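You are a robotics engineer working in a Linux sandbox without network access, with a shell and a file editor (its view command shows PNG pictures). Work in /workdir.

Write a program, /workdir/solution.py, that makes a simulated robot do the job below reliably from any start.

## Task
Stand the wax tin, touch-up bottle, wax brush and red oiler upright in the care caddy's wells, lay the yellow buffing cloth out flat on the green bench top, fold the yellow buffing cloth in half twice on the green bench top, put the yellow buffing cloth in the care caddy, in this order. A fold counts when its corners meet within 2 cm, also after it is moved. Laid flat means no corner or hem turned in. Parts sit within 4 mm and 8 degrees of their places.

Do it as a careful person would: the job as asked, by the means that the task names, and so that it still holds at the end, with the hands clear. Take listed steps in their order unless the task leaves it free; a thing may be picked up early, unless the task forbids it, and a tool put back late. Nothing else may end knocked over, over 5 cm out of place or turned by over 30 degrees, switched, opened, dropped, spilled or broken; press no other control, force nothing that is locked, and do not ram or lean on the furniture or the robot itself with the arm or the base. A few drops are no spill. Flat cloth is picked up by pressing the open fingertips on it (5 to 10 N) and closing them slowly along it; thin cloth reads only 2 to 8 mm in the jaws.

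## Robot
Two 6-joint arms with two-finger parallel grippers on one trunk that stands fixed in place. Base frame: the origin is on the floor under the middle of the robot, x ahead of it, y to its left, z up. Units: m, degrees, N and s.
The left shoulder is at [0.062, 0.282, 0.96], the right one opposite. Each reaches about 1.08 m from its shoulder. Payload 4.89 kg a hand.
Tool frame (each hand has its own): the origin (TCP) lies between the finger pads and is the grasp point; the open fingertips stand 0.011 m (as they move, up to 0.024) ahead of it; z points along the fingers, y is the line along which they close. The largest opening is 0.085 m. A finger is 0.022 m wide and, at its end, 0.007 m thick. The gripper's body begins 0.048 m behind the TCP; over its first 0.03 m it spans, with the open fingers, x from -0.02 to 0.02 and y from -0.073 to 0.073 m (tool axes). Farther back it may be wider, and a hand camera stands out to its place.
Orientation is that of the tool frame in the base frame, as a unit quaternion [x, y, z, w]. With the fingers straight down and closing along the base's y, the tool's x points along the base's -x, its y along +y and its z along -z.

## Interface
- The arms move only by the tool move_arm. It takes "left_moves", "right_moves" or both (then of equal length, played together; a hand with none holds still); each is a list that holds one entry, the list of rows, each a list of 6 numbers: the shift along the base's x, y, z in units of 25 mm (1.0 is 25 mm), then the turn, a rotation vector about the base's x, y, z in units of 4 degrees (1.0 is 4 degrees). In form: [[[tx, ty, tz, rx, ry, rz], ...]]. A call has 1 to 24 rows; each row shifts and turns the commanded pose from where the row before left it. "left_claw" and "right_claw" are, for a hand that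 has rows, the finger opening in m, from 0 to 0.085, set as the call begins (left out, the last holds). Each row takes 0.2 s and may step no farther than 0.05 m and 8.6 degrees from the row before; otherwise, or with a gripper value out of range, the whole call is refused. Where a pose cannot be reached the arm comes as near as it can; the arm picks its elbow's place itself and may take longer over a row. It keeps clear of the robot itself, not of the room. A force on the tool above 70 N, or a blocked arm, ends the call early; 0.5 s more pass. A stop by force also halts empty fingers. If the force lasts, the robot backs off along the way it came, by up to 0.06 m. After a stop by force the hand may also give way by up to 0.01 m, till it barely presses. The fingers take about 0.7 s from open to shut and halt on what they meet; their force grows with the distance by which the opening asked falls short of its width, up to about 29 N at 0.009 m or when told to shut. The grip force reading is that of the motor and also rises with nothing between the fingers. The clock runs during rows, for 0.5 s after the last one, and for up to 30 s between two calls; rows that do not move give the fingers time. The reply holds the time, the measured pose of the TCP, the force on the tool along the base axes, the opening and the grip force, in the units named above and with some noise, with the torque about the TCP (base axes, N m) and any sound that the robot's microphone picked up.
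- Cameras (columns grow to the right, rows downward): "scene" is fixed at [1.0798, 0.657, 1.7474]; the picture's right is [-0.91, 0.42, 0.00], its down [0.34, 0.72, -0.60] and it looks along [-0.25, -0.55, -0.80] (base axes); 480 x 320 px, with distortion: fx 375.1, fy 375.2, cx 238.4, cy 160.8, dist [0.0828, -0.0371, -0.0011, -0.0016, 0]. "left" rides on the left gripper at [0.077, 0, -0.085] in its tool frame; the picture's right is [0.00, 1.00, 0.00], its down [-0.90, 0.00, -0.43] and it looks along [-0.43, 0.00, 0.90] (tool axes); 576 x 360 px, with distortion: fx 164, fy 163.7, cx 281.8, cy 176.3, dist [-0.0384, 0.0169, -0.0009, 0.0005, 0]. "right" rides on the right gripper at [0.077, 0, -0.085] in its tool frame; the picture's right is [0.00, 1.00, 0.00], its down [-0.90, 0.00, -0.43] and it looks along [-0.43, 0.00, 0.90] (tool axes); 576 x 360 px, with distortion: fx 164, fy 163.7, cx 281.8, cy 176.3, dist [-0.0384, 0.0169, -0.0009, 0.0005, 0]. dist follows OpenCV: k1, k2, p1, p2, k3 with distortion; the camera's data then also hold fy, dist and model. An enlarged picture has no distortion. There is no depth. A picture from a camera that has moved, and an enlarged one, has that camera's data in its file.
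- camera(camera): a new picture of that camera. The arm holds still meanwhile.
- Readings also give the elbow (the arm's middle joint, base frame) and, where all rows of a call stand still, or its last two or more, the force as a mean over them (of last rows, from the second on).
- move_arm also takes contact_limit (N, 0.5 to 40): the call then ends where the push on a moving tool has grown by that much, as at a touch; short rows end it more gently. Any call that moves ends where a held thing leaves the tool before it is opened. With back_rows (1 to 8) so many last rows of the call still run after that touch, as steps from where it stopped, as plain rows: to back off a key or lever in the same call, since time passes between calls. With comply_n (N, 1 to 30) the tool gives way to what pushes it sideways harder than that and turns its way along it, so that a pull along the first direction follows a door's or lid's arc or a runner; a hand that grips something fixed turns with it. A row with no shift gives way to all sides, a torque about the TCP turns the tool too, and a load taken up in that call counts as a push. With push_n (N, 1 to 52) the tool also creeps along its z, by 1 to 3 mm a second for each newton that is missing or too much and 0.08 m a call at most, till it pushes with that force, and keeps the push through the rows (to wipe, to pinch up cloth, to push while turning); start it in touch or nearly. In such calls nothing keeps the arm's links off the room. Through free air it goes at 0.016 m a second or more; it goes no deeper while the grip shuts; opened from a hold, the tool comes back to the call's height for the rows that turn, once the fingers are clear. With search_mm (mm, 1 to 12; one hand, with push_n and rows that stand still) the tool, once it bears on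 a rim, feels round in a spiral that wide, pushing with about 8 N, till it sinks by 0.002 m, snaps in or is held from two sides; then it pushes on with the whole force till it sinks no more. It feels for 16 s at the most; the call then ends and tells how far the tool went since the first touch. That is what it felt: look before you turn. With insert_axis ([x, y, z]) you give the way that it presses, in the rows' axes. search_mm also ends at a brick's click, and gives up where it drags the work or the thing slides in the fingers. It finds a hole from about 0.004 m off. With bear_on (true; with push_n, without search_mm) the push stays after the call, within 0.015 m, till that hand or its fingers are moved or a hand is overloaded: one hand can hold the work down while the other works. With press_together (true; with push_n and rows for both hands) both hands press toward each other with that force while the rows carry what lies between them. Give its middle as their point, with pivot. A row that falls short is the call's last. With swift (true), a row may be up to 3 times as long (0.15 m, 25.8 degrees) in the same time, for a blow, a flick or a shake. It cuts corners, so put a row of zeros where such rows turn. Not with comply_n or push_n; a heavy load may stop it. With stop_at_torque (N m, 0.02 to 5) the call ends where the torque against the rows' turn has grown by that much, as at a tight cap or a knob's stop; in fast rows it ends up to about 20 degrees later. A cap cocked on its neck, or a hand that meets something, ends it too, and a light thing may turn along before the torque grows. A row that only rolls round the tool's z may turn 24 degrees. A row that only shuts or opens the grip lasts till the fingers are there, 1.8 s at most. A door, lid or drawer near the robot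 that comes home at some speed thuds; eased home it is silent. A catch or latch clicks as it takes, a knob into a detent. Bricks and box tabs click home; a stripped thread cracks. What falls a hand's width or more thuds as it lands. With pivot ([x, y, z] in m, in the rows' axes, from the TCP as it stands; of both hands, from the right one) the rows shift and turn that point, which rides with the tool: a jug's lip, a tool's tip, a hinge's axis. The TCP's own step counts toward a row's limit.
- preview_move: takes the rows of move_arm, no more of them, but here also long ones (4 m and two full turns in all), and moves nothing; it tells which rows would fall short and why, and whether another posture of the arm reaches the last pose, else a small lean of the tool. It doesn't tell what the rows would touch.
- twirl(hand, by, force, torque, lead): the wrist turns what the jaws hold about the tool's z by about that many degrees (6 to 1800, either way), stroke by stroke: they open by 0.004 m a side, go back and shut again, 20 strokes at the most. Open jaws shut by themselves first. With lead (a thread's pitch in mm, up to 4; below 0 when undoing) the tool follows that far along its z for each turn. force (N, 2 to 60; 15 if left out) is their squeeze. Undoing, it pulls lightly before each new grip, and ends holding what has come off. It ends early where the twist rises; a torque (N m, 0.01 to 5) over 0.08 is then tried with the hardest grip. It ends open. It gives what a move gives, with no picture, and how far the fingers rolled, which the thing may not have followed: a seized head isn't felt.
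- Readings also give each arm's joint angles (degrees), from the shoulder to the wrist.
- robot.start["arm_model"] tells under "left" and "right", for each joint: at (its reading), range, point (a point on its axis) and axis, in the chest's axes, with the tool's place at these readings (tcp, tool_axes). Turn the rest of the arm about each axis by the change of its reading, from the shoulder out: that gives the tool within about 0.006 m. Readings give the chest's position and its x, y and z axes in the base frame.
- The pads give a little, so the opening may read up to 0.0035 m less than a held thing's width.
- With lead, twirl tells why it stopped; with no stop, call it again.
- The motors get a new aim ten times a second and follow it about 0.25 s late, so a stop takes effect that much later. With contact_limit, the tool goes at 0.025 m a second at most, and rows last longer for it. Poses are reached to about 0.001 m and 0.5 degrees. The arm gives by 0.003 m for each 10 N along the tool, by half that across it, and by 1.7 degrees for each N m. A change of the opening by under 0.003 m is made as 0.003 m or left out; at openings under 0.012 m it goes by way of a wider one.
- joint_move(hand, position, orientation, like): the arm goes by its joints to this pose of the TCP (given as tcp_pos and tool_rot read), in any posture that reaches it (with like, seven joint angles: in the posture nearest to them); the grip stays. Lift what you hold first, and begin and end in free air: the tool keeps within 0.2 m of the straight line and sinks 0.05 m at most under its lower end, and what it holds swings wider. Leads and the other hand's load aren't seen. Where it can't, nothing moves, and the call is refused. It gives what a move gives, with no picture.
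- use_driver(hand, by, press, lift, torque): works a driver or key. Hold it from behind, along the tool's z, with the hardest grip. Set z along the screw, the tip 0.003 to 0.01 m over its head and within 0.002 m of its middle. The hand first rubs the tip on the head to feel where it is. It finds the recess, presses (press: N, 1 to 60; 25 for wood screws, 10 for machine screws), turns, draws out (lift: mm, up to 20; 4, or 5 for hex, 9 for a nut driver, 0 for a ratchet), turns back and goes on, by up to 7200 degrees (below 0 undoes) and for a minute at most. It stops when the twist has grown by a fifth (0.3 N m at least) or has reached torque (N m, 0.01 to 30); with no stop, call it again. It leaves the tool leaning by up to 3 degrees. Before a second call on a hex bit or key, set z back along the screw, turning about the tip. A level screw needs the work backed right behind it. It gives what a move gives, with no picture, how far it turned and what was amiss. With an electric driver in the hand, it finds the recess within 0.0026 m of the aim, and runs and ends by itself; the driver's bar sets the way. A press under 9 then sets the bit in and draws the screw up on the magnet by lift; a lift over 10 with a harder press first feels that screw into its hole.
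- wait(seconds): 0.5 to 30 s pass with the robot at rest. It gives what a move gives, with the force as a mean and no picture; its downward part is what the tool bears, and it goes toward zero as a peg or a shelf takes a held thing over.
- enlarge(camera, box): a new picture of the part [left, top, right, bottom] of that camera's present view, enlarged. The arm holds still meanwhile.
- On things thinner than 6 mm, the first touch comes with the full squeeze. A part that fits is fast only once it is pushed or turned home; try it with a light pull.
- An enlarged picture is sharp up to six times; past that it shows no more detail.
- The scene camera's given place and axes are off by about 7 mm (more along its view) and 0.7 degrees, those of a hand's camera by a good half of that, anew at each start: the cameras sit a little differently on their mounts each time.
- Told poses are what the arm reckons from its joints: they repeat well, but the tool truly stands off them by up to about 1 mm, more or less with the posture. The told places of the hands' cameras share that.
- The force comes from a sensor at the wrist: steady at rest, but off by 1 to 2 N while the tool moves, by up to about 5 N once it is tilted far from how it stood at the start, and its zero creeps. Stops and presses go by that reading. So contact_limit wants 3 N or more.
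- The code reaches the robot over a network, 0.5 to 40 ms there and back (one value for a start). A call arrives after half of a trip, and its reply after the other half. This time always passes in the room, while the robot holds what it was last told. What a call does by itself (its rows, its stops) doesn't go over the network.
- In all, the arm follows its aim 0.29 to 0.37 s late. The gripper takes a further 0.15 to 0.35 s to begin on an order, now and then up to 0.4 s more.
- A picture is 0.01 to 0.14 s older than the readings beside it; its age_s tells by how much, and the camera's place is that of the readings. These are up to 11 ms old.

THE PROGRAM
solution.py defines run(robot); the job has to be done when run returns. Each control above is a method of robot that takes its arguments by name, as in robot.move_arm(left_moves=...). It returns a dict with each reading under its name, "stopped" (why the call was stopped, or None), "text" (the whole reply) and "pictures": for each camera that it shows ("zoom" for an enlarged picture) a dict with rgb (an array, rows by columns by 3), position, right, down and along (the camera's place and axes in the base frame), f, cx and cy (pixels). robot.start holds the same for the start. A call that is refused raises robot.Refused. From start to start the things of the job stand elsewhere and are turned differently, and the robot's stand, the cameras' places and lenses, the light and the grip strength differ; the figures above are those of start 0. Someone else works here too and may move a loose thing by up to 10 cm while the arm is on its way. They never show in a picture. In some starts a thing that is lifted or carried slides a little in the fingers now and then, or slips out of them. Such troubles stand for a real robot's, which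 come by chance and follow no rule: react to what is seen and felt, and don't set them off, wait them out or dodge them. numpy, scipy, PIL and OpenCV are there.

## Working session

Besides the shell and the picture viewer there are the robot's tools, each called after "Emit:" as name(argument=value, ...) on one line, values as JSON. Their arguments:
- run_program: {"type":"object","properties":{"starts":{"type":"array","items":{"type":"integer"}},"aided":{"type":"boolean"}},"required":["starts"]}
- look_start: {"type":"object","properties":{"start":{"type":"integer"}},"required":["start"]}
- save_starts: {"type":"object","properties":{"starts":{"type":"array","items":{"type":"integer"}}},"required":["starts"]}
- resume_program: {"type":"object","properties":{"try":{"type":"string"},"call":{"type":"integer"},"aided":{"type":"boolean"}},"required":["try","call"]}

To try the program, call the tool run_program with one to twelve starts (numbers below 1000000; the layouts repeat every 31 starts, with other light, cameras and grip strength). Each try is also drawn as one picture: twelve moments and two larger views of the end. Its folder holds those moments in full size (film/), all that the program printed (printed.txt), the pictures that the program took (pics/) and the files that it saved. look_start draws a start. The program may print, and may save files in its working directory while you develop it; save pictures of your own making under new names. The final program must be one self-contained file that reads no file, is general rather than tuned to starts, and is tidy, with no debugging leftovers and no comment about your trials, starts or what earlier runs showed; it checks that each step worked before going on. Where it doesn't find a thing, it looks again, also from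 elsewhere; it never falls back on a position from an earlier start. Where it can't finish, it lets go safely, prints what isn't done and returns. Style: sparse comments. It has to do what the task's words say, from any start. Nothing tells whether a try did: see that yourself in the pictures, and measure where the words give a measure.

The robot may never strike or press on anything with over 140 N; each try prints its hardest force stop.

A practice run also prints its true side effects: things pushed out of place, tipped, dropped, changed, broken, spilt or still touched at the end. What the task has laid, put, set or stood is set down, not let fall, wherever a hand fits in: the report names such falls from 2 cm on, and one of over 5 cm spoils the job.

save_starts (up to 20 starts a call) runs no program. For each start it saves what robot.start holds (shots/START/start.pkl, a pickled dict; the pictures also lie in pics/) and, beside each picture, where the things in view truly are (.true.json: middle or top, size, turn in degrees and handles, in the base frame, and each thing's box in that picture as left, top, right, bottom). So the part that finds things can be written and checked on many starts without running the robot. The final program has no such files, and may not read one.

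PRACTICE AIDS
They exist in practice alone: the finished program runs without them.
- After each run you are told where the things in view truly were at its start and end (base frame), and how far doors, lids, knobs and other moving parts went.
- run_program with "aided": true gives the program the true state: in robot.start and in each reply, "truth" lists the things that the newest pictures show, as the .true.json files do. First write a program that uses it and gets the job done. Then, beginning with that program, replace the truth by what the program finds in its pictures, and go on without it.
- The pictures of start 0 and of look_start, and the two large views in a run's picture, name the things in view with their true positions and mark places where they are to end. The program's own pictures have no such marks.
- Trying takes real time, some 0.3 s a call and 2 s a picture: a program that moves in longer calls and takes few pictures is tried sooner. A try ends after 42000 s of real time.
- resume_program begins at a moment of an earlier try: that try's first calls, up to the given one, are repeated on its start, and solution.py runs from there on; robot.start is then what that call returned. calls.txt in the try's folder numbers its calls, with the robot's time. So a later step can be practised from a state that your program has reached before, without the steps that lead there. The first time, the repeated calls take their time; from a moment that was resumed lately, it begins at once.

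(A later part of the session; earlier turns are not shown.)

```bash
cd /workdir && ls src dev && wc -l src/*.py && cat src/i_fold.py
```

```text
dev:
aided_items.py
air0.py
att.py
build.sh
cl.sh
cloth0.py
data.py
devlib.py
e1.py
e2.py
e3.py
e4.py
e5.py
e6.py
e7.py
guard.py
guard2.py
h_cloth_v1.py
h_cloth_v2.py
h_cloth_v3.py
i_fold_v1.py
i_fold_v2.py
i_fold_v3.py
i_fold_v4.py
lg.sh
lib0.py
lib0r.py
lib1.py
m.png
mk1.py
mk2.py
mk3.py
mk4.py
mk5.py
mock.py
mont.py
olditems.py
overview.py
r0.png
r16.png
r2.png
r3.png
scenes0.png
scenes1.png
sm.sh
sm3.sh
stubs.py
t1.py
t10.py
t11.py
t12.py
t13.py
t14.py
t15.py
t16.py
t17.py
t18.py
t19.py
t2.py
t20.py
t3.py
t4.py
t5.py
t6.py
t7.py
t8.py
t9.py
util.py
x1.py
x10.py
x2.py
x3.py
x4.py
x5.py
x6.py
x7.py
x8.py
x8lib.py
x9.py

src:
a_base.py
b_arm.py
c_view.py
d_rig.py
e_see.py
f_items.py
g_clothsee.py
h_cloth.py
i_fold.py
   76 src/a_base.py
  125 src/b_arm.py
  123 src/c_view.py
  230 src/d_rig.py
  217 src/e_see.py
  193 src/f_items.py
   97 src/g_clothsee.py
  347 src/h_cloth.py
  179 src/i_fold.py
 1587 total


# ---------------------------------------------------------------- folding and stowing

HALF = CLOTH / 2
SPLAY = 8
SHELF_JAW, BITE, SIDE_INSET = .036, .026, .02


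def in_order(Q):
    """Corners from the near right one on, anticlockwise."""
    return np.roll(Q, -np.argmin(Q[:, 0] + Q[:, 1]), 0)


def line_pose(rig, hand, point, along, jaw):
    """Astride a line, as upright as the arm allows."""
    for lean in range(0, 40, 2):
        for yaw in sorted(azimuth(along) + vec(0, 180), key=lambda yaw: abs(wrap(yaw - radial(hand, point)))):
            pose = on_cloth(point, yaw, lean, jaw)
            if (reachable(hand, pose) and reachable(hand, shifted(pose, .2 * UP), 10)
                    and rig.world.clearance(arm_balls(hand, pose, jaw)) > .003):
                return pose
    raise Trouble(f'the {hand} hand cannot get at the fold line')


def first_fold(rig, Q, jaw=.05):
    """Pinch both ends of the line that halves the cloth, lift it and lay it down with the halves trailing."""
    a, b, c, d = in_order(Q)
    middle, line = above(Q.mean(0), 0), (c + d - a - b) / 2
    poses = {hand: line_pose(rig, hand, middle + s * (line / 2 - .016 * unit(line)), line, jaw) for hand, s in SIDE.items()}
    note('   fold', {h: (p[0][:2].round(2).tolist(), round(attitude(h, p)[0]), round(norm(attitude(h, p)[1]))) for h, p in poses.items()})  #DEV
    rig.rise(SIDE, .12)
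    for hand, pose in poses.items():
        rig.reach(hand, shifted(pose, .09 * UP), jaw)
    if not press_and_close(rig, poses, jaw):
        raise Trouble('the fold line will not be pinched')
    edge, T = above((rig.world.front, max(caddy_left(rig.world) + .22, .08)), 0), turn(UP, 90 - azimuth(line))
    stops = [edge + (x, 0, z) for x, z in ((-.06, HALF + .025), (.02, HALF - .04), (HALF + .03, .006))]
    paths = {hand: [(stop + T @ (p - middle), T @ R) for stop in stops] for hand, (p, R) in poses.items()}
    rig.move({hand: [shifted(poses[hand], (HALF + .025) * UP), path[0]] for hand, path in paths.items()}, .12, rest=3)
    show_cloth(rig)  #DEV
    need_hold(rig, *SIDE)
    rig.move({hand: path[1:] for hand, path in paths.items()}, .1)
    let_go(rig, *SIDE, jaw=.03)
    return survey(rig, edge + (.11, 0, 0), .22)[1]


def slide(rig, stops, jaw=.06):
    """Press open fingertips on the cloth and lead them through stops: for each hand a list of (point, yaw)."""
    paths = {}
    rig.rise(SIDE, .1)
    for hand, path in stops.items():
        options = [[on_cloth(point, yaw, lean, jaw) for point, yaw in path] for lean in range(0, 50, 3)]
        paths[hand] = next((poses for poses in options if all(reachable(hand, shifted(pose, .07 * UP)) for pose in poses)), options[-1])
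        rig.reach(hand, shifted(paths[hand][0], .07 * UP), jaw)
    depth = touch_down(rig, {hand: path[0] for hand, path in paths.items()}, jaw)
    rig.move({hand: [shifted(pose, depth[hand]) for pose in path[1:]] for hand, path in paths.items()}, .06, rest=1, push_n=4)


def level(hand, point, lean, jaw=0.):
    """Fingers closing up and down, pitched to point away from the robot, with the lower one's tip at a point."""
    R = turn(heading(-90), lean) @ tool(-90 * SIDE[hand], SPLAY)
    return point + jaw / 2 * SIDE[hand] * R[:, 1] - tip(jaw) * R[:, 2], R


def feed(rig, corner, aside, overhang):
    """The left hand, pressing on the cloth, slides a corner onto the right hand's lower finger, held flush with the bench."""
    rig.rise(['right'], .1)
    corner = closer_look(rig, 'left', corner)
    shelf = above((rig.world.front - .004, corner.point[1] + aside), -.003)
    rig.reach('right', level('right', shelf + (-.06, -.08, .15), 30, SHELF_JAW), SHELF_JAW)
    rig.move({'right': [level('right', shelf + by, 84, SHELF_JAW) for by in (vec(-.05, -.03, .03), vec(-.012, 0, 0))]})
    rig.move({'right': [level('right', shelf, 84, SHELF_JAW)]}, touch=4)
    shift = vec(rig.world.front - overhang - corner.point[0], 0, 0)
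    rig.move({'left': [shifted(rig.pose('left'), shift)]}, .04, rest=1, push_n=4)
    rig.rise(['left'], .1, speed=.15)
    show_cloth(rig)  #DEV
    keep(rig.picture('right', cube(shelf + (0, .04, 0), .06, .1, .04)), tag='level')  #DEV
    keep(rig.picture('left', cube(shelf + (0, .04, 0), .08, .12, .0)), tag='level')  #DEV
    rig.still({'right': 0}, 3)
    note('   level grip', rig.width('right'))  #DEV
    need_hold(rig, 'right')
    return shelf[1]


def second_fold(rig, Q):
    """Turn the folded strip end-on, take that end by its faces, lay the strip out and bring the end back over it."""
    a, b, c, d = in_order(Q)
    start, slant = Q.mean(0), azimuth(c + d - a - b)
    edge = above((rig.world.front, max(caddy_left(rig.world) + .14, .06)), 0)
    stops = [(start + (edge + (HALF + .01, 0, 0) - start) * (min(2 * t, 1), t ** 3, 0), slant + t * (180 - slant))
             for t in np.linspace(0, 1, 7)]
    slide(rig, {hand: [(middle + arm * heading(course), course - 180) for middle, course in stops]
                for hand, arm in (('left', .09), ('right', -.13))})
    y = feed(rig, Corner(edge + (.01, -HALF / 2, 0), heading(45), 90, 0), SIDE_INSET, BITE + .005)
    apart = HALF - 2 * SIDE_INSET
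    grip = above((rig.world.front - .004, y + apart), 0)
    rig.move({'left': [level('left', grip + by, lean, .05) for by, lean in
                       ((vec(-.04, .04, .12), 20), (vec(-.05, 0, -.005), 60), (vec(-.03, 0, -.022), 60))]}, claw={'left': .05})
    rig.move({'left': [level('left', grip + (-.003, 0, z), 60, .05) for z in (-.022, 0)]}, .06)
    keep(rig.picture('left', cube(grip - (0, .04, 0), .06, .1, .04)), tag='level')  #DEV
    rig.still({'left': 0}, 3)
    note('   level grip', rig.width('left'))  #DEV
    show_cloth(rig)  #DEV

    def lead(right, along, stops, speed):
        need_hold(rig, *SIDE)
        rig.move({hand: [level(hand, right + (hand == 'left') * apart * along + (x, 0, z), lean) for x, z, lean in stops]
                  for hand in SIDE}, speed, rest=1)
        show_cloth(rig)  #DEV

    right = above((rig.world.front, y), 0)
    lead(right, heading(90), ((0, .05, 58), (.05, .22, 30), (.05, .34, 25), (-.04, .34, 25)), .15)
    lead(right, heading(90), ((-.04, .26, 25), (.28, .1, 30), (.19, .125, 30)), .13)
    near = {hand: closer_look(rig, hand, Corner(right + (.02, apart / 2 + s * HALF / 2, 0), heading(-45 * s), 90, 0)).point
            for hand, s in SIDE.items()}
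    along = unit(near['left'] - near['right'])
    goal = above(near['right'] + SIDE_INSET * along + BITE * cross(along, UP), 0)
    lead(goal, along, ((.07, .075, 45), (0, .018, 58)), .08)
    rig.still(dict.fromkeys(SIDE, .02), 3)
    rig.move({hand: [shifted(rig.pose(hand), vec(*by)) for by in ((-.04, 0, .01), (-.04, 0, .08))] for hand in SIDE}, .1)
    return survey(rig, goal + (.06, apart / 2, 0), .16)[1]


def fold_twice(rig, Q):
    """Gives the corners of the folded cloth; the near right one holds the cloth's own four."""
    P = first_fold(rig, Q)
    note('FOLD1', rig.n, round(misfit(P, HALF, CLOTH), 1))  #DEV
    P = second_fold(rig, quadrangle(P))
    note('FOLD2', rig.n, round(misfit(P, HALF, HALF), 1))  #DEV
    return quadrangle(P)


def tray_path(rig, start):
    """The best way from a pose to trail the hanging cloth along a diagonal of the tray and draw back."""
    middle = in_caddy(rig.world.caddy, 0, TRAY_ROW, FLOOR_Z)
    half, outward = HALF / np.sqrt(2), radial('right', middle)
    hang = 2 * half - .035
    options = [((diagonal < 0) - lean / 25 + tilt / 12 + abs(wrap(yaw + facing - outward)) / 200, yaw, facing, lean, tilt)
               for diagonal in (-45, -135, 45, 135) for yaw in [rig.world.caddy[2] + diagonal]
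               for facing in (90, -90) for lean in range(-20, 41, 10) for tilt in (0, 8, 16, 24)]
    for _, yaw, facing, lean, tilt in sorted(options):
        way, R = heading(yaw), turn(heading(outward - 90), tilt) @ tool(yaw + facing, lean, yaw + 180)
        end = middle + (hang - half - .005) * way + .014 * UP
        last = end - tip(0) * R[:, 2], R
        if not reachable('right', last, 20) or rig.world.clearance(arm_balls('right', last, .03)) < .002:
            continue
        try:
            path = [pointing('right', end - back * way + height * UP, yaw + facing)
                    for back, height in ((hang + .03, hang + .09), (hang + .03, hang + .01), (hang - .04, hang - .05))]
        except Trouble:
            continue
        back = .02 * way + .035 * UP
        path += [last, shifted(last, back), shifted(last, back + .07 * UP)]
        if not rig.fault(rig.track({'right': path}, .24, {'right': start}), {'right': .03}, ['caddy']):
            note('   tray way %.0f facing %d lean %d tilt %d' % (wrap(yaw - rig.world.caddy[2]), facing, lean, tilt))  #DEV
            return path
    raise Trouble('the right hand cannot bring the cloth into the caddy')


def stow(rig, Q):
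    """Turn the cloth's four corners to the front edge, take them by their faces and trail the cloth into the tray."""
    stack, middle = in_order(Q)[0], Q.mean(0)
    twist = wrap(180 + SPLAY - azimuth(stack - middle))
    goal = above((rig.world.front + norm(stack - middle) + .005, middle[1]), 0)
    slide(rig, {'left': [(middle, -twist), (goal, 0)]}, .07)
    y = feed(rig, Corner(goal + turn(UP, twist) @ (stack - middle), heading(SPLAY), 90, 0), .004, .04)
    rig.park('left')
    rig.move({'right': [level('right', above((rig.world.front + x, y), z), lean) for x, z, lean in
                        ((0, .04, 80), (.03, .14, 45), (.06, .28, 10))]}, .12)
    show_cloth(rig)  #DEV
    path = tray_path(rig, rig.pose('right'))
    rig.move({'right': path[:2]}, .15, rest=3)
    show_cloth(rig)  #DEV
    need_hold(rig, 'right')
    rig.move({'right': path[2:4]}, .1)
    show_cloth(rig)  #DEV
    rig.still({'right': .03}, 4)
    rig.move({'right': path[4:]}, .1, skip=['caddy'])
```

```bash
cd /workdir && cat src/h_cloth.py
```

```text
# ---------------------------------------------------------------- handling the cloth

JAW = .044
INSET = .032
ROUNDS = 12


def caddy_left(world):
    return caddy_points(world.caddy[None], cube(vec(0, 0), *CADDY_HALF), 0)[0, :, 1].max()


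def work_middle(world):
    """Where the cloth is to lie flat: at the front of the bench, left of the caddy."""
    return above((world.front + .2, min(max(caddy_left(world) + .26, .11), world.left - .2)), 0)


def holds(rig, hand):
    return .0012 < rig.width(hand) < .025


def need_hold(rig, *hands):
    for hand in hands:
        if not holds(rig, hand):
            raise Trouble(f'the cloth is not in the {hand} hand')


def survey(rig, spot, half=.25):
    """Look down on the cloth with the left hand; gives the picture and the outline."""
    rig.park('right')
    rig.rise(['left'], .12)
    for _ in range(3):
        eye = above((min(spot[0] + .02, .95), np.clip(spot[1], 0, .5)), .14 + half / 2)
        rig.move({'left': [pointing('left', eye, 0)]}, claw={'left': .085})
        view = rig.picture('left', cube(spot, half, half, 0))
        try:
            P = outline(view)
            if view.shows(P).all():
                break
        except Trouble:
            pass
        P = outline(rig.picture('left'))
        spot, half = (P.min(0) + P.max(0)) / 2, half + .04
    else:
        raise Trouble('the cloth is not wholly in view')
    show_cloth(rig, view, P)  #DEV
    return view, P


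def on_cloth(point, yaw, lean, jaw):
    """The pose with both fingertips on the bench, either side of a point."""
    R = tool(yaw, lean)
    edge = .0095 * np.clip(lean / 10, -1, 1) * R[:, 0]
    return above(point, .001) - edge - tip(jaw) * R[:, 2], R


def corner_pose(rig, hand, corner, facing, jaw=JAW):
    """Astride the hem that runs most nearly along a heading, clear of the corner's tip, the outer finger just off it."""
    half = np.clip(corner.angle / 2, 20, 45)
    options = [(abs(wrap(yaw - facing)) / 2 + abs(lean), side, yaw, lean) for side in (1, -1) for lean in range(-39, 40, 3)
               for yaw in azimuth(corner.inward) + side * half + vec(0, 180)]
    for _, side, yaw, lean in sorted(options):
        hem = azimuth(corner.inward) + side * half
        point = corner.point + INSET * heading(hem) + (jaw / 2 - .002) * heading(hem - 90 * side)
        pose = on_cloth(point, yaw, lean, jaw)
        if (reachable(hand, pose, 20) and reachable(hand, shifted(pose, .125 * UP), 12)
                and rig.world.clearance(arm_balls(hand, pose, jaw)) > .003):
            return pose
    raise Trouble(f'the {hand} hand cannot get at the corner at {corner.point.round(2)}')


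def closer_look(rig, hand, corner):
    view = rig.picture(hand, cube(corner.point, .06, .06, 0))
    P = outline(view)
    if norm(P - corner.point).min() > .03:
        raise Trouble('the corner is not where it was')
    near = [c for c in corners_of(view, P) if norm(c.point - corner.point) < .035]
    corner = min(near, key=lambda c: c.flaw + norm(c.point - corner.point) / .015,
                 default=corner._replace(point=P[np.argmin(norm(P - corner.point))]))
    show_corner(rig, hand, view, corner)  #DEV
    return corner


def touch_down(rig, poses, jaw):
    """Set the fingertips on the cloth; gives the poses at which they met it."""
    rig.move({hand: [shifted(pose, .05 * UP), shifted(pose, .012 * UP)] for hand, pose in poses.items()},
             .14, dict.fromkeys(poses, jaw))
    for hand, pose in poses.items():
        rig.move({hand: [shifted(pose, -.006 * UP)]}, touch=4)
    return {hand: (rig.pose(hand)[0] - pose[0])[2] * UP for hand, pose in poses.items()}


def press_and_close(rig, poses, jaw):
    """Press the open fingertips on the cloth and close them along it."""
    touch_down(rig, poses, jaw)
    rig.still(dict.fromkeys(poses, jaw), 1, push_n=7)
    rig.still(dict.fromkeys(poses, 0), 3, push_n=7)
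    note('   pinch', *['%s %.4f lean %.0f' % (h, rig.width(h), angle(p[1][:, 2], -UP)) for h, p in poses.items()])  #DEV
    return all(holds(rig, hand) for hand in poses)


def pinch(rig, hand, corner, facing):
    """Take a corner, with a larger bite after each miss; gives the corner as last seen."""
    for jaw in (JAW, .054, .066):
        rig.rise([hand], .085)
        rig.reach(hand, shifted(corner_pose(rig, hand, corner, facing, jaw), .09 * UP), .07)
        corner = closer_look(rig, hand, corner)
        if press_and_close(rig, {hand: corner_pose(rig, hand, corner, facing, jaw)}, jaw):
            return corner
        rig.still({hand: jaw})
    raise Trouble('the corner will not be pinched')


def let_go(rig, *hands, jaw=JAW):
    rig.still({hand: jaw for hand in hands}, 4)
    rig.rise(hands, .09, speed=.15)


def carry(rig, stops, speed=.2):
    """Lead the holding hands through stops: for each hand a list of (fingertip point, yaw)."""
    rig.move({hand: [pointing(hand, *stop) for stop in path] for hand, path in stops.items()}, speed)
    need_hold(rig, *stops)


def carry_between(rig, middles, length, speed=.15):
    """The same for both hands side by side, a length apart."""
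    carry(rig, {hand: [(middle + vec(0, s * length / 2, 0), rig.yaw(hand)) for middle in middles]
                for hand, s in SIDE.items()}, speed)


def stretch(rig):
    """Hold the cloth up between the hands and draw it just taut; gives the span."""
    middle = work_middle(rig.world) + (-.03, 0, .35)
    slack = np.clip(norm(rig.tips('left') - rig.tips('right')) - .01, .21, .33)
    rig.rise(SIDE, .06)
    line, start = rig.tips('left') - rig.tips('right'), (rig.tips('left') + rig.tips('right')) / 2
    length, slant = norm(line[:2]), azimuth(line)
    carry(rig, {hand: [(start + t * (middle - start) + s * (length + t * (slack - length)) / 2 * heading(slant + t * (90 - slant)),
                        rig.yaw(hand) + t * (90 - slant)) for t in (.25, .5, .75, 1)] for hand, s in SIDE.items()})
    rig.move({hand: [pointing(hand, middle + vec(0, s * .21, 0), rig.yaw(hand))] for hand, s in SIDE.items()}, .007, touch=3)
    need_hold(rig, *SIDE)
    length = norm(rig.tips('left') - rig.tips('right'))
    note('   taut %.3f' % length, rig.width('left'), rig.width('right'), 'yaws %.0f %.0f' % (rig.yaw('left'), rig.yaw('right')), 'F', rig.now['left_wrist_force'][1], rig.now['right_wrist_force'][1])  #DEV
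    show_cloth(rig)  #DEV
    return length - .006


def hanging_length(rig, hand):
    """How far the cloth hangs below a hand, seen from the other one."""
    top = rig.tips(hand)
    view = rig.picture(OTHER[hand])
    rays = view.ray(yellow_contour(view))
    level = unit((top - view.pos) * (1, 1, 0))
    heights = view.pos[2] + rays[:, 2] * ((top - view.pos) @ level) / np.maximum(rays @ level, .1)
    return float(np.clip(top[2] - heights.min(), .15, .46))


def take_tip(rig, hand, spot, way, facing):
    """Look round a spot and pinch the corner that sticks out farthest along a way."""
    rig.rise([hand], .1)
    rig.reach(hand, pointing(hand, above(spot + (.02, 0, 0) + .02 * way, .16), 0), .085)
    view = rig.picture(hand, cube(spot, .14, .14, 0))
    tips = [c for c in corners_of(view, outline(view)) if norm(c.point - spot) < .17 and c.inward @ way < 0]
    keep(view, tips, None, 'tip')  #DEV
    if not tips:
        raise Trouble('the end of the cloth is not to be seen')
    return pinch(rig, hand, max(tips, key=lambda c: c.point @ way / .012 - c.flaw), facing)


def draw_out(rig, corner):
    """Hang the cloth up, trail it and take its end, hand over hand, till opposite corners are held."""
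    hand = 'left'
    corner = pinch(rig, hand, corner, azimuth(corner.inward) + 30)
    for last in (False, False, False, True):
        way = vec(0, SIDE[hand], 0)
        spot = above((rig.world.front + .15, min(work_middle(rig.world)[1] - .14 * SIDE[hand], .32)), 0)
        yaw = wrap(rig.yaw(hand) + azimuth(-way) - azimuth(corner.inward))
        watch = spot + (-.22, 0, .24) - .16 * way
        rig.rise([hand], .12)
        rig.reach(OTHER[hand], (watch, tool(azimuth(spot - watch), 65)), .085)
        rig.move({hand: [pointing(hand, above(spot, .48), yaw)]}, rest=2)
        need_hold(rig, hand)
        length = hanging_length(rig, hand)
        note('   hangs %.3f' % length, hand)  #DEV
        show_cloth(rig)  #DEV
        whole = last or length > .365
        stops = [(0, length + .01), (.08, length - .05), (.22, length - .1), (.3, max(length - .22, .06))]
        carry(rig, {hand: [(above(spot + ahead * way, height), yaw) for ahead, height in stops]}, .16)
        if not whole:
            carry(rig, {hand: [(above(spot + .3 * way, .012), yaw)]})
            let_go(rig, hand)
            rig.park(hand)
        hand = OTHER[hand]
        corner = take_tip(rig, hand, spot + .06 * way, -way, -60 * SIDE[hand])
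        if whole:
            return


def take_hem(rig, length):
    """Lay the cloth down doubled over the held diagonal and move the left hand to its far corner."""
    middle = work_middle(rig.world)
    carry_between(rig, [middle + (x, 0, z) for x, z in ((0, .29), (-.06, .21), (-.14, .05), (-.14, .008))], length)
    let_go(rig, 'left')
    show_cloth(rig)  #DEV
    take_tip(rig, 'left', middle + (.04, 0, 0), vec(1, 0, 0), -135)


def lay_away(rig, length):
    """With a hem taut between the hands, draw the cloth over the front edge onto the bench."""
    edge = above((rig.world.front, work_middle(rig.world)[1]), 0)
    carry_between(rig, [edge + (x, 0, z) for x, z in ((-.04, .345), (-.04, .26), (.32, .008))], length)
    show_cloth(rig)  #DEV
    let_go(rig, *SIDE)


def lay_toward(rig, length):
    """Trail the cloth toward the front edge and let the held hem drop over it, so that the pinches open."""
    edge = above((rig.world.front, work_middle(rig.world)[1]), 0)
    far = min(np.sqrt(1.06 ** 2 - (edge[1] - length / 2 + .42) ** 2) + .06 - edge[0], .37)
    carry_between(rig, [edge + (far, 0, .345)], length, .18)
    rig.call('wait', seconds=1.)
    carry_between(rig, [edge + (x, 0, z) for x, z in ((far, .325), (far - .12, .25), (.02, .04), (-.04, .005))], length, .2)
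    show_cloth(rig)  #DEV
    let_go(rig, *SIDE, jaw=.05)


def draw_back(rig):
    """Press the fingertips on the far corners and draw the overhanging cloth onto the bench."""
    Q = quadrangle(survey(rig, work_middle(rig.world) - (.04, 0, 0))[1])
    if Q is None:
        raise Trouble('the cloth shows no far hem')
    left, right = [max(Q, key=lambda q: q[0] + s * q[1]) for s in SIDE.values()]
    middle, slant, half = (left + right) / 2, azimuth(left - right), norm(left - right) / 2 - .035
    if half < .07:
        raise Trouble('the far hem is bunched up')
    start, end = {}, {}
    for hand, s in SIDE.items():
        here = middle - .03 * heading(slant - 90) + s * half * heading(slant)
        there = vec(rig.world.front + CLOTH, middle[1] + s * (half + .001), 0)
        poses = [[on_cloth(point, radial(hand, there), lean, .03) for point in (here, there)] for lean in range(0, 50, 3)]
        start[hand], end[hand] = next((pair for pair in poses if reachable(hand, shifted(pair[1], .07 * UP))), poses[-1])
    depth = touch_down(rig, start, .03)
    rig.move({hand: [shifted(end[hand], depth[hand])] for hand in SIDE}, .06, rest=1, push_n=4)
    rig.rise(SIDE, .07)


def brush_out(rig, corner, inward):
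    """Stroke outward just above the cloth, so that a corner that has curled up lies down again."""
    hand = 'left' if corner[1] > work_middle(rig.world)[1] else 'right'
    yaw = radial(hand, corner) + wrap(azimuth(inward) + 90 - radial(hand, corner), 180)
    end = pointing(hand, above(corner + .006 * inward, .001), yaw)
    start = shifted(end, .06 * inward)
    rig.park(OTHER[hand])
    rig.rise([hand], .08)
    clear = touch_down(rig, {hand: start}, 0)[hand] + .003 * UP
    rig.move({hand: [shifted(start, clear), shifted(end, clear)]}, .05, rest=10)
    rig.rise([hand], .08)


def hem_pairs(rig, corners):
    """Pairs of corners (left hand's, right hand's) that may end one hem, likeliest first."""
    pairs = []
    for a in corners:
        for b in corners:
            line = a.point - b.point
            way = np.sign(cross(line, a.inward + b.inward)[2])
            if .2 < norm(line) < CLOTH + .03 and 10 < azimuth(line) < 150:
                try:
                    poses = [corner_pose(rig, hand, c, azimuth(-SIDE[hand] * line)) for hand, c in zip(SIDE, (a, b))]
                except Trouble:
                    continue
                if gap(*[arm_balls(hand, pose, .07) for hand, pose in zip(SIDE, poses)]) > .025:
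                    square = (angle(a.inward, heading(azimuth(-line) - 45 * way))
                              + angle(b.inward, heading(azimuth(line) + 45 * way)))
                    askew = sum(abs(R[:, 1] @ unit(line)) for _, R in poses)
                    pairs.append((a.flaw + b.flaw + abs(CLOTH - norm(line)) / .04 + square / 40 + 2 * askew + way, a, b))
    return sorted(pairs, key=lambda pair: pair[0])


def give_up_hold(rig):
    """Lower whatever the hands still hold onto the bench, let it go and draw back."""
    middle = work_middle(rig.world)
    hands = [hand for hand in SIDE if holds(rig, hand)]
    empty = [hand for hand in SIDE if hand not in hands]
    if empty:
        rig.still({hand: max(rig.width(hand), .05) for hand in empty})
        rig.park(*empty)
    if any(rig.tips(hand)[2] > BENCH_Z + .03 for hand in hands):
        rig.move({hand: [pointing(hand, middle + (0, SIDE[hand] * .115, height), rig.yaw(hand))
                         for height in (max(rig.tips(hand)[2] - BENCH_Z, .04), .02)] for hand in hands}, .15)
    if hands:
        let_go(rig, *hands, jaw=.05)
        rig.park(*hands)


def inspect(rig):
    """Look at the cloth and, if it lies open, stroke out its blunt corners."""
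    view, P = survey(rig, work_middle(rig.world))
    Q = quadrangle(P)
    if Q is not None and area(P) > .93 * CLOTH ** 2 and (bluntness(P, Q) > .008).any():
        misfit(P, CLOTH, CLOTH)  #DEV
        for corner in Q[bluntness(P, Q) > .008]:
            note('   brush')  #DEV
            brush_out(rig, corner, unit(Q.mean(0) - corner))
        view, P = survey(rig, work_middle(rig.world))
    return view, P


def spread(rig):
    """Lay the cloth out flat; gives its corners."""
    mishaps, turned_over = 0, True
    for attempt in range(ROUNDS):
        try:
            view, P = inspect(rig)
            note('ROUND', attempt, 'call', rig.n)  #DEV
            if misfit(P, CLOTH, CLOTH) < 1 + .1 * max(attempt - 4, 0):
                return quadrangle(P)
            corners = corners_of(view, P)
            pairs = hem_pairs(rig, corners[:8]) if area(P) > .6 * CLOTH ** 2 else []
            note('   flaws', [round(float(c.flaw), 1) for c in corners[:5]], 'pairs', [(round(float(p[0]), 1), round(float(p[1].point[0] + p[2].point[0]) / 2, 2)) for p in pairs[:3]])  #DEV
            if pairs:
                _, a, b = pairs[mishaps % len(pairs)]
                pinch(rig, 'left', a, azimuth(b.point - a.point))
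                pinch(rig, 'right', b, azimuth(a.point - b.point))
            elif corners:
                draw_out(rig, corners[mishaps % len(corners)])
            else:
                raise Trouble('the cloth shows no corner')
            length = stretch(rig)
            if length > .315:
                take_hem(rig, length)
                pairs, length = [], stretch(rig)
            # Laying away turns the cloth over, which brings up what is tucked under.
            turned_over = not (pairs and turned_over)
            note('   lay', 'away' if turned_over else 'toward')  #DEV
            if turned_over:
                lay_away(rig, length)
            else:
                lay_toward(rig, length)
                draw_back(rig)
            mishaps = 0
        except Trouble as trouble:
            note('TROUBLE', trouble)  #DEV
            mishaps += 1
            give_up_hold(rig)
    raise Trouble('the cloth does not lie flat')
```

```bash
cd /workdir && cat src/a_base.py src/b_arm.py src/d_rig.py
```

```text
"""Fill the care caddy: stand four items in its wells, then spread, fold and stow the cloth."""
from collections import namedtuple

import cv2
import numpy as np
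from scipy.ndimage import gaussian_filter1d, minimum_filter1d
from scipy.optimize import minimize
from scipy.spatial.transform import Rotation

BENCH_Z = 0.74
RIM_Z, FLOOR_Z = BENCH_Z + 0.026, BENCH_Z + 0.006
UP = np.array([0., 0., 1.])
SIDE = {'left': 1, 'right': -1}
OTHER = {'left': 'right', 'right': 'left'}


class Trouble(Exception):
    """A step did not go as planned."""


# ---------------------------------------------------------------- geometry

def vec(*a):
    return np.array(a, float)


def norm(v):
    return np.linalg.norm(v, axis=-1)


def unit(v):
    return v / (norm(v)[..., None] + 1e-12)


def heading(deg):
    a = np.radians(deg)
    return np.stack([np.cos(a), np.sin(a), 0 * a], -1)


def azimuth(v):
    return float(np.degrees(np.arctan2(v[1], v[0])))


def angle(a, b):
    return np.degrees(np.arccos(np.clip((unit(a) * unit(b)).sum(-1), -1, 1)))


def wrap(a, period=360.):
    return (a + period / 2) % period - period / 2


def turn(axis, deg):
    return Rotation.from_rotvec(unit(axis) * np.radians(deg)).as_matrix()


def above(p, height):
    return vec(p[0], p[1], BENCH_Z + height)


def grid(*axes):
    return np.stack(np.meshgrid(*axes, indexing='ij'), -1)


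def span(reach, step):
    n = int(round(reach / step))
    return np.arange(-n, n + 1) * step


def cube(centre, *half):
    return centre + grid(*[(-h, h) for h in half]).reshape(-1, len(half))


def tool(yaw=0., lean=0., toward=None):
    """Fingers down with the camera behind heading yaw, then leant to point toward a heading."""
    toward = yaw if toward is None else toward
    return turn(heading(toward - 90), lean) @ turn(UP, yaw) @ np.diag([-1., 1., -1.])


# ---------------------------------------------------------------- arm model

JOINT_RANGE = vec([-164, 164], [-89, 106], [0, 158], [-60, 267], [16, 164], [-170, 170])


def shoulder(hand):
    return vec(0.06, SIDE[hand] * 0.42, 0.96)


def tip(opening):
    """How far the fingertips stand ahead of the TCP."""
    return np.sqrt(0.057 ** 2 - (opening / 2 - 0.006) ** 2) - 0.033


def cross(a, b):
    return vec(a[1] * b[2] - a[2] * b[1], a[2] * b[0] - a[0] * b[2], a[0] * b[1] - a[1] * b[0])


def joints(hand, pose):
    """Joint angles of the elbow-up posture, the left arm mirrored; None if out of reach."""
    p, R = pose
    mirror = vec(1, -SIDE[hand], 1)
    z, x = R[:, 2] * mirror, R[:, 0] * mirror
    wrist = (p - shoulder(hand)) * mirror - 0.2421 * z
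    radius = np.hypot(wrist[0], wrist[1])
    if radius < 0.15:
        return None
    q1 = azimuth(wrist) - np.degrees(np.arcsin(0.134 / radius))
    out, across = heading(q1), heading(q1 + 90)
    link = unit(cross(z, across))
    u, h = (wrist - 0.1 * link) @ out, (wrist - 0.1 * link)[2]
    c = (u * u + h * h - 0.425 ** 2 - 0.392 ** 2) / (2 * 0.425 * 0.392)
    if abs(c) > 1:
        return None
    q3 = np.arccos(c)
    q2 = np.arctan2(u, h) - np.arctan2(0.392 * np.sin(q3), 0.425 + 0.392 * c)
    q4 = q2 + q3 + np.arctan2(link[2], link @ out)
    q5 = np.arccos(np.clip(z @ across, -1, 1))
    q6 = np.arctan2(cross(x, link) @ z, -link @ x)
    return np.r_[q1, np.degrees([q2, q3, q4, q5, q6])]


def reachable(hand, pose, bend=16., slack=0.):
    q = joints(hand, pose)
    return q is not None and q[2] > bend and bool(
        np.all((q > JOINT_RANGE[:, 0] - slack) & (q < JOINT_RANGE[:, 1] + slack)))


def radial(hand, p):
    """The heading of the arm's plane when the hand is over p."""
    d = (p - shoulder(hand))[:2]
    return azimuth(d) + SIDE[hand] * np.degrees(np.arcsin(0.134 / max(norm(d), 0.2)))


def attitude(hand, pose):
    """Yaw, unwrapped to the wrist's range, and the lean as a level vector."""
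    p, R = pose
    lean, toward = angle(R[:, 2], -UP), azimuth(R[:, 2])
    yaw = azimuth(turn(heading(toward - 90), -lean) @ R[:, 1]) - 90
    middle = radial(hand, p - 0.2421 * R[:, 2])
    return middle + wrap(yaw - middle), lean * heading(toward)


def blend(hand, a, b, steps):
    """Poses from a to b: the fingertips go straight and the wrist never winds past its end."""
    (yaw0, lean0), (yaw1, lean1) = attitude(hand, a), attitude(hand, b)
    start, end = a[0] + .02 * a[1][:, 2], b[0] + .02 * b[1][:, 2]
    upright = norm(a[1][2] - b[1][2]) < .03
    poses = []
    for t in np.arange(1, steps + 1) / steps:
        if upright:
            lean = turn(UP, t * (yaw1 - yaw0)) @ ((1 - t) * lean0 + t * turn(UP, yaw0 - yaw1) @ lean1)
        else:
            lean = (1 - t) * lean0 + t * lean1
        R = tool(yaw0 + t * (yaw1 - yaw0), norm(lean), azimuth(lean))
        poses.append((start + t * (end - start) - .02 * R[:, 2], R))
    return poses


def shifted(pose, by):
    return pose[0] + by, pose[1]


def pointing(hand, point, yaw, least=0):
    """The least leant pose that brings the shut fingertips to a point."""
    for lean in range(least, 80, 2):
        R = tool(yaw, lean, radial(hand, point))
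        pose = point - tip(0) * R[:, 2], R
        if reachable(hand, pose, 24):
            return pose
    raise Trouble(f'the {hand} hand cannot reach {point.round(2)}')


def hand_balls(opening):
    """Balls (x, y, z, radius) that cover the gripper, its camera and the wrist, in tool axes."""
    y, z = opening / 2, tip(opening)
    balls = [(0, 0, -.075, .03), (0, 0, -.12, .04), (0, 0, -.18, .04), (0, 0, -.25, .05),
             (.082, 0, -.096, .021), (-.042, 0, -.097, .026)]
    for s in (-1, 1):
        balls += [(0, s * (.035 + y * .6), -.045, .016), (0, s * .058, -.07, .018)]
        for x in (-1, 1):
            balls += [(x * .0075, s * (y + .0035), z - .0035, .0035), (x * .008, s * (y + .022), z - .053, .011)]
            balls += [(x * .004, s * (y + .007), z - back, .008) for back in (.013, .025, .037)]
    return np.array(balls)


def arm_balls(hand, pose, opening):
    balls = hand_balls(opening)
    balls[:, :3] = pose[0] + balls[:, :3] @ pose[1].T
    q = joints(hand, pose)
    if q is None:
        return balls
    out, across = heading(-SIDE[hand] * q[0]), heading(-SIDE[hand] * (q[0] + 90))
    upper, fore = np.radians([q[1], q[1] + q[2]])
    elbow = shoulder(hand) + .425 * (np.sin(upper) * out + np.cos(upper) * UP)
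    wrist = elbow + .392 * (np.sin(fore) * out + np.cos(fore) * UP)
    links = [(*(elbow + k * (wrist - elbow)), .045) for k in (.2, .4, .6, .8)]
    links += [(*(wrist + k * across), .048) for k in (-.02, .06, .14)]
    return np.vstack([balls, links, (*elbow, .07)])


def gap(a, b):
    return (norm(a[:, None, :3] - b[:, :3]) - a[:, 3:] - b[:, 3]).min()


# ---------------------------------------------------------------- the room and the robot

BENCH_SIZE = (.65, 1.04)
CADDY_HALF = vec(.112, .15)
WELL_ROW, TRAY_ROW, TRAY_HALF = .11, -.038, .106
Item = namedtuple('Item', 'radius height well bore grips')
ITEMS = {
    'wax tin': Item(.028, .041, -.0747, .029, (.025,)),
    'touch-up bottle': Item(.018, .086, -.0075, .019, (.030, .042)),
    'wax brush': Item(.013, .083, .0451, .0142, (.027, .044)),
    'red oiler': Item(.011, .084, .0911, .012, (.027, .036)),
}


def in_caddy(caddy, u, w, z):
    return vec(caddy[0], caddy[1], z) + u * heading(caddy[2]) + w * heading(caddy[2] + 90)


class World:
    """What is known of the bench, the caddy (x, y, yaw) and the things that stand about."""

    def __init__(self):
        self.front, self.back, self.right, self.left = .5, 1.2, -.6, .6
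        self.caddy = None
        self.feet, self.posts = {}, {}
        self.surveys = 0

    def raster(self, step, heights):
        return grid(np.arange(self.front, self.back, step), np.arange(self.right, self.left + .04, step), heights)

    def place(self, name, foot):
        self.feet[name] = foot
        self.posts[name] = [(foot[0], foot[1], ITEMS[name].radius, foot[2] + ITEMS[name].height)]

    def caddy_local(self, points):
        return (points - in_caddy(self.caddy, 0, 0, 0)) @ heading(self.caddy[2] + vec(0, 90)).T

    def caddy_distance(self, points):
        return (np.abs(self.caddy_local(points)) - CADDY_HALF).max(-1)

    def tray_distance(self, points):
        return np.abs(self.caddy_local(points) - (0, TRAY_ROW)).max(-1) - TRAY_HALF

    def standing(self, skip=()):
        """Rows of x, y, radius and top for all that stands about."""
        return np.array([(9, 9, 0, 0)] + [post for name, posts in self.posts.items() if name not in skip for post in posts])

    def clearance(self, balls, skip=()):
        """Least distance of the balls from the room; fingertips may touch the bench."""
        P, r = balls[:, :3], balls[:, 3]
        finger = r < .01

        def solid(sideways, top):
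            over = P[:, 2] - top
            return np.where((sideways > 0) & (over > 0), np.hypot(sideways, over), np.maximum(sideways, over))

        beside = self.front - P[:, 0]
        distances = [P[:, 1] - self.right + .02, self.back - P[:, 0], solid(beside, BENCH_Z - .02 * finger),
                     solid(np.maximum(beside, self.left + .07 - P[:, 1]), BENCH_Z + .07)]
        if self.caddy is not None and 'caddy' not in skip:
            distances.append(solid(np.maximum(self.caddy_distance(P), -self.tray_distance(P)), RIM_Z - .008 * finger))
        posts = self.standing(skip)
        distances.append(solid(norm(P[:, :2] - posts[:, None, :2]) - posts[:, 2:3], posts[:, 3:]).min(0))
        return (np.array(distances) - r).min()


def well(world, name):
    return in_caddy(world.caddy, ITEMS[name].well, WELL_ROW, FLOOR_Z)


def seated(world, name):
    return name in world.feet and norm(world.feet[name] - well(world, name)) < .005


def distance_to_posts(world, points, name):
    posts = world.standing([name])
    return (norm(points[..., None, :2] - posts[:, :2]) - posts[:, 2]).min(-1)


class Rig:
    """The robot, with every path checked before it is run and every arrival after."""

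    def __init__(self, robot):
        self.robot, self.now = robot, robot.start
        self.world = World()
        self.mount = {name: np.zeros(6) for name in ('scene', 'left', 'right')}
        self.green = dict.fromkeys(self.mount, 0.)
        self.lens = robot.start['pictures']

    def call(self, control, **arguments):
        try:
            reply = getattr(self.robot, control)(**arguments)
        except self.robot.Refused as refusal:
            raise Trouble(f'{control} was refused: {refusal}')
        if 'left_tcp_pos' in reply:
            self.now = reply
        trace(self, control, reply)  #DEV
        return reply

    def pose(self, hand):
        return np.array(self.now[hand + '_tcp_pos']), Rotation.from_quat(self.now[hand + '_tool_rot']).as_matrix()

    def width(self, hand):
        return self.now[hand + '_grip_width']

    def tips(self, hand):
        p, R = self.pose(hand)
        return p + tip(self.width(hand)) * R[:, 2]

    def yaw(self, hand):
        return attitude(hand, self.pose(hand))[0]

    def track(self, paths, speed, starts=None):
        """Cut the legs of the hands' paths into rows that the robot accepts."""
        track = {hand: [starts[hand] if starts else self.pose(hand)] for hand in paths}
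        for leg in range(max(map(len, paths.values()))):
            goals = {hand: path[min(leg, len(path) - 1)] for hand, path in paths.items()}
            steps = 1
            while True:
                poses = {hand: [track[hand][-1]] + blend(hand, track[hand][-1], goals[hand], steps) for hand in paths}
                rows = np.vstack([self.rows(p) for p in poses.values()])
                excess = max(norm(rows[:, :3]).max() * .125 / speed, norm(rows[:, 3:]).max() / 2.1)
                if excess <= 1 and (steps > 1 or excess < .9):
                    break
                steps = max(steps + 1, int(steps * excess))
            for hand in paths:
                track[hand] += poses[hand][1:]
        return track

    @staticmethod
    def rows(poses):
        return np.array([np.r_[(q - p) / .025, Rotation.from_matrix(Q @ R.T).as_rotvec(degrees=True) / 4]
                         for (p, R), (q, Q) in zip(poses, poses[1:])])

    def fault(self, track, claw=None, skip=()):
        """Why a track must not be run, or None. It may start closer to things than it may come."""
        opening = {hand: max(self.width(hand), (claw or {}).get(hand, 0)) for hand in SIDE}
        balls = {hand: arm_balls(hand, self.pose(hand), opening[hand]) for hand in SIDE}
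        least_gap = min(.012, gap(*balls.values()) - .003)
        least = {hand: min(.001, self.world.clearance(balls[hand], skip) - .002) for hand in track}
        for poses in list(zip(*track.values()))[1:]:
            for hand, pose in zip(track, poses):
                if not reachable(hand, pose, 4, 4):
                    return f'the {hand} hand would leave its reach at {pose[0].round(2)}'
                balls[hand] = arm_balls(hand, pose, opening[hand])
                if self.world.clearance(balls[hand], skip) < least[hand]:
                    return f'the {hand} arm would touch something at {pose[0].round(2)}'
            if gap(*balls.values()) < least_gap:
                return f'the arms would meet at {poses[0][0].round(2)}'

    def move(self, paths, speed=.24, claw=None, rest=0, skip=(), touch=None, **options):
        """Run paths (lists of poses). With touch, stop at that force and tell whether it came."""
        track = self.track(paths, speed)
        fault = self.fault(track, claw, skip)
        if fault:
            raise Trouble(fault)
        rows = {hand: self.rows(poses).tolist() + [[0.] * 6] * rest for hand, poses in track.items()}
        options.update({hand + '_claw': min(float(opening), .085) for hand, opening in (claw or {}).items()})
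        if touch:
            options['contact_limit'] = touch
        for first in range(0, len(next(iter(rows.values()))), 24):
            moves = {hand + '_moves': [rows[hand][first:first + 24]] for hand in rows}
            stopped = self.call('move_arm', **moves, **options)['stopped']
            if stopped and touch and 'left the tool' not in stopped and 'passed its limit' not in stopped:
                return True
            if stopped:
                raise Trouble(stopped)
            for hand, poses in track.items():
                p, R = poses[min(first + 24, len(poses) - 1)]
                if norm(self.pose(hand)[0] - p) > .012 or np.trace(self.pose(hand)[1] @ R.T) < 2.99:
                    raise Trouble(f'the {hand} hand did not arrive')
        return False

    def reach(self, hand, pose, opening):
        """Bring an empty hand to a pose, by a detour if the other arm is in the way."""
        away = unit((pose[0] - self.pose(OTHER[hand])[0]) * (1, 1, 0))
        home = unit((shoulder(hand) - pose[0]) * (1, 1, 0))
        paths = [[pose]] + [[shifted(pose, far * way + .03 * UP), pose]
                            for far in (.1, .2, .3) for way in (unit(away + home), away, home)]
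        claw = {hand: opening}
        path = next((path for path in paths if not self.fault(self.track({hand: path}, .24), claw)), paths[0])
        self.move({hand: path}, claw=claw)

    def still(self, claw, rows=2, **options):
        """Set the fingers while the hands stay where they are."""
        for hand, opening in claw.items():
            options.update({hand + '_moves': [[[0.] * 6] * rows], hand + '_claw': min(float(opening), .085)})
        return self.call('move_arm', **options)

    def rise(self, hands, height, **options):
        """Draw the fingertips straight up to a height over the bench."""
        paths = {}
        for hand in hands:
            goal = above(self.tips(hand), height)
            if goal[2] > self.tips(hand)[2] + .004:
                pose = shifted(self.pose(hand), goal - self.tips(hand))
                paths[hand] = [pose if reachable(hand, pose, 9, 2) else pointing(hand, goal, self.yaw(hand))]
        if paths:
            self.move(paths, **options)

    def picture(self, camera, points=None):
        """A picture of the whole view, or enlarged to the given points."""
        if points is None:
            return View(self.call('camera', camera=camera)['pictures'][camera], self.green[camera]).corrected(self.mount[camera])
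        whole = View(self.lens[camera])
        if camera != 'scene':
            p, R = self.pose(camera)
            whole.pos, whole.axes = p + R @ (.077, 0, -.085), vec((0, 1, 0), (-.903, 0, -.43), (-.43, 0, .903)) @ R.T
        uv = whole.corrected(self.mount[camera]).px(points)
        low = np.clip(np.floor(uv.min(0)), 0, whole.size - 24)
        high = np.clip(np.ceil(uv.max(0)), low + 24, whole.size)
        reply = self.call('enlarge', camera=camera, box=[int(n) for n in (*low, *high)])
        return View(reply['pictures']['zoom'], self.green[camera]).corrected(self.mount[camera])

    def calibrate(self, hand):
        p, R = self.pose(hand)
        self.mount[hand] = np.zeros(6)
        view = self.picture(hand, p + cube(vec(0, 0, -.006), .026, .062, .02) @ R.T)
        self.mount[hand], contrast = mount_error(view, (p, R), min(self.width(hand), .085))
        note('mount', hand, (self.mount[hand] * 1000).round(1), round(contrast, 2))  #DEV
        return contrast > .1

    def park(self, *hands):
        self.rise(hands, .14)
        for hand in hands:
            pose = pointing(hand, vec(.47, .56, 1.02) if hand == 'left' else vec(.52, -.36, 1.02), 0)
            if norm(self.pose(hand)[0] - pose[0]) > .01 or self.width(hand) < .08:
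                self.reach(hand, pose, .085)
```

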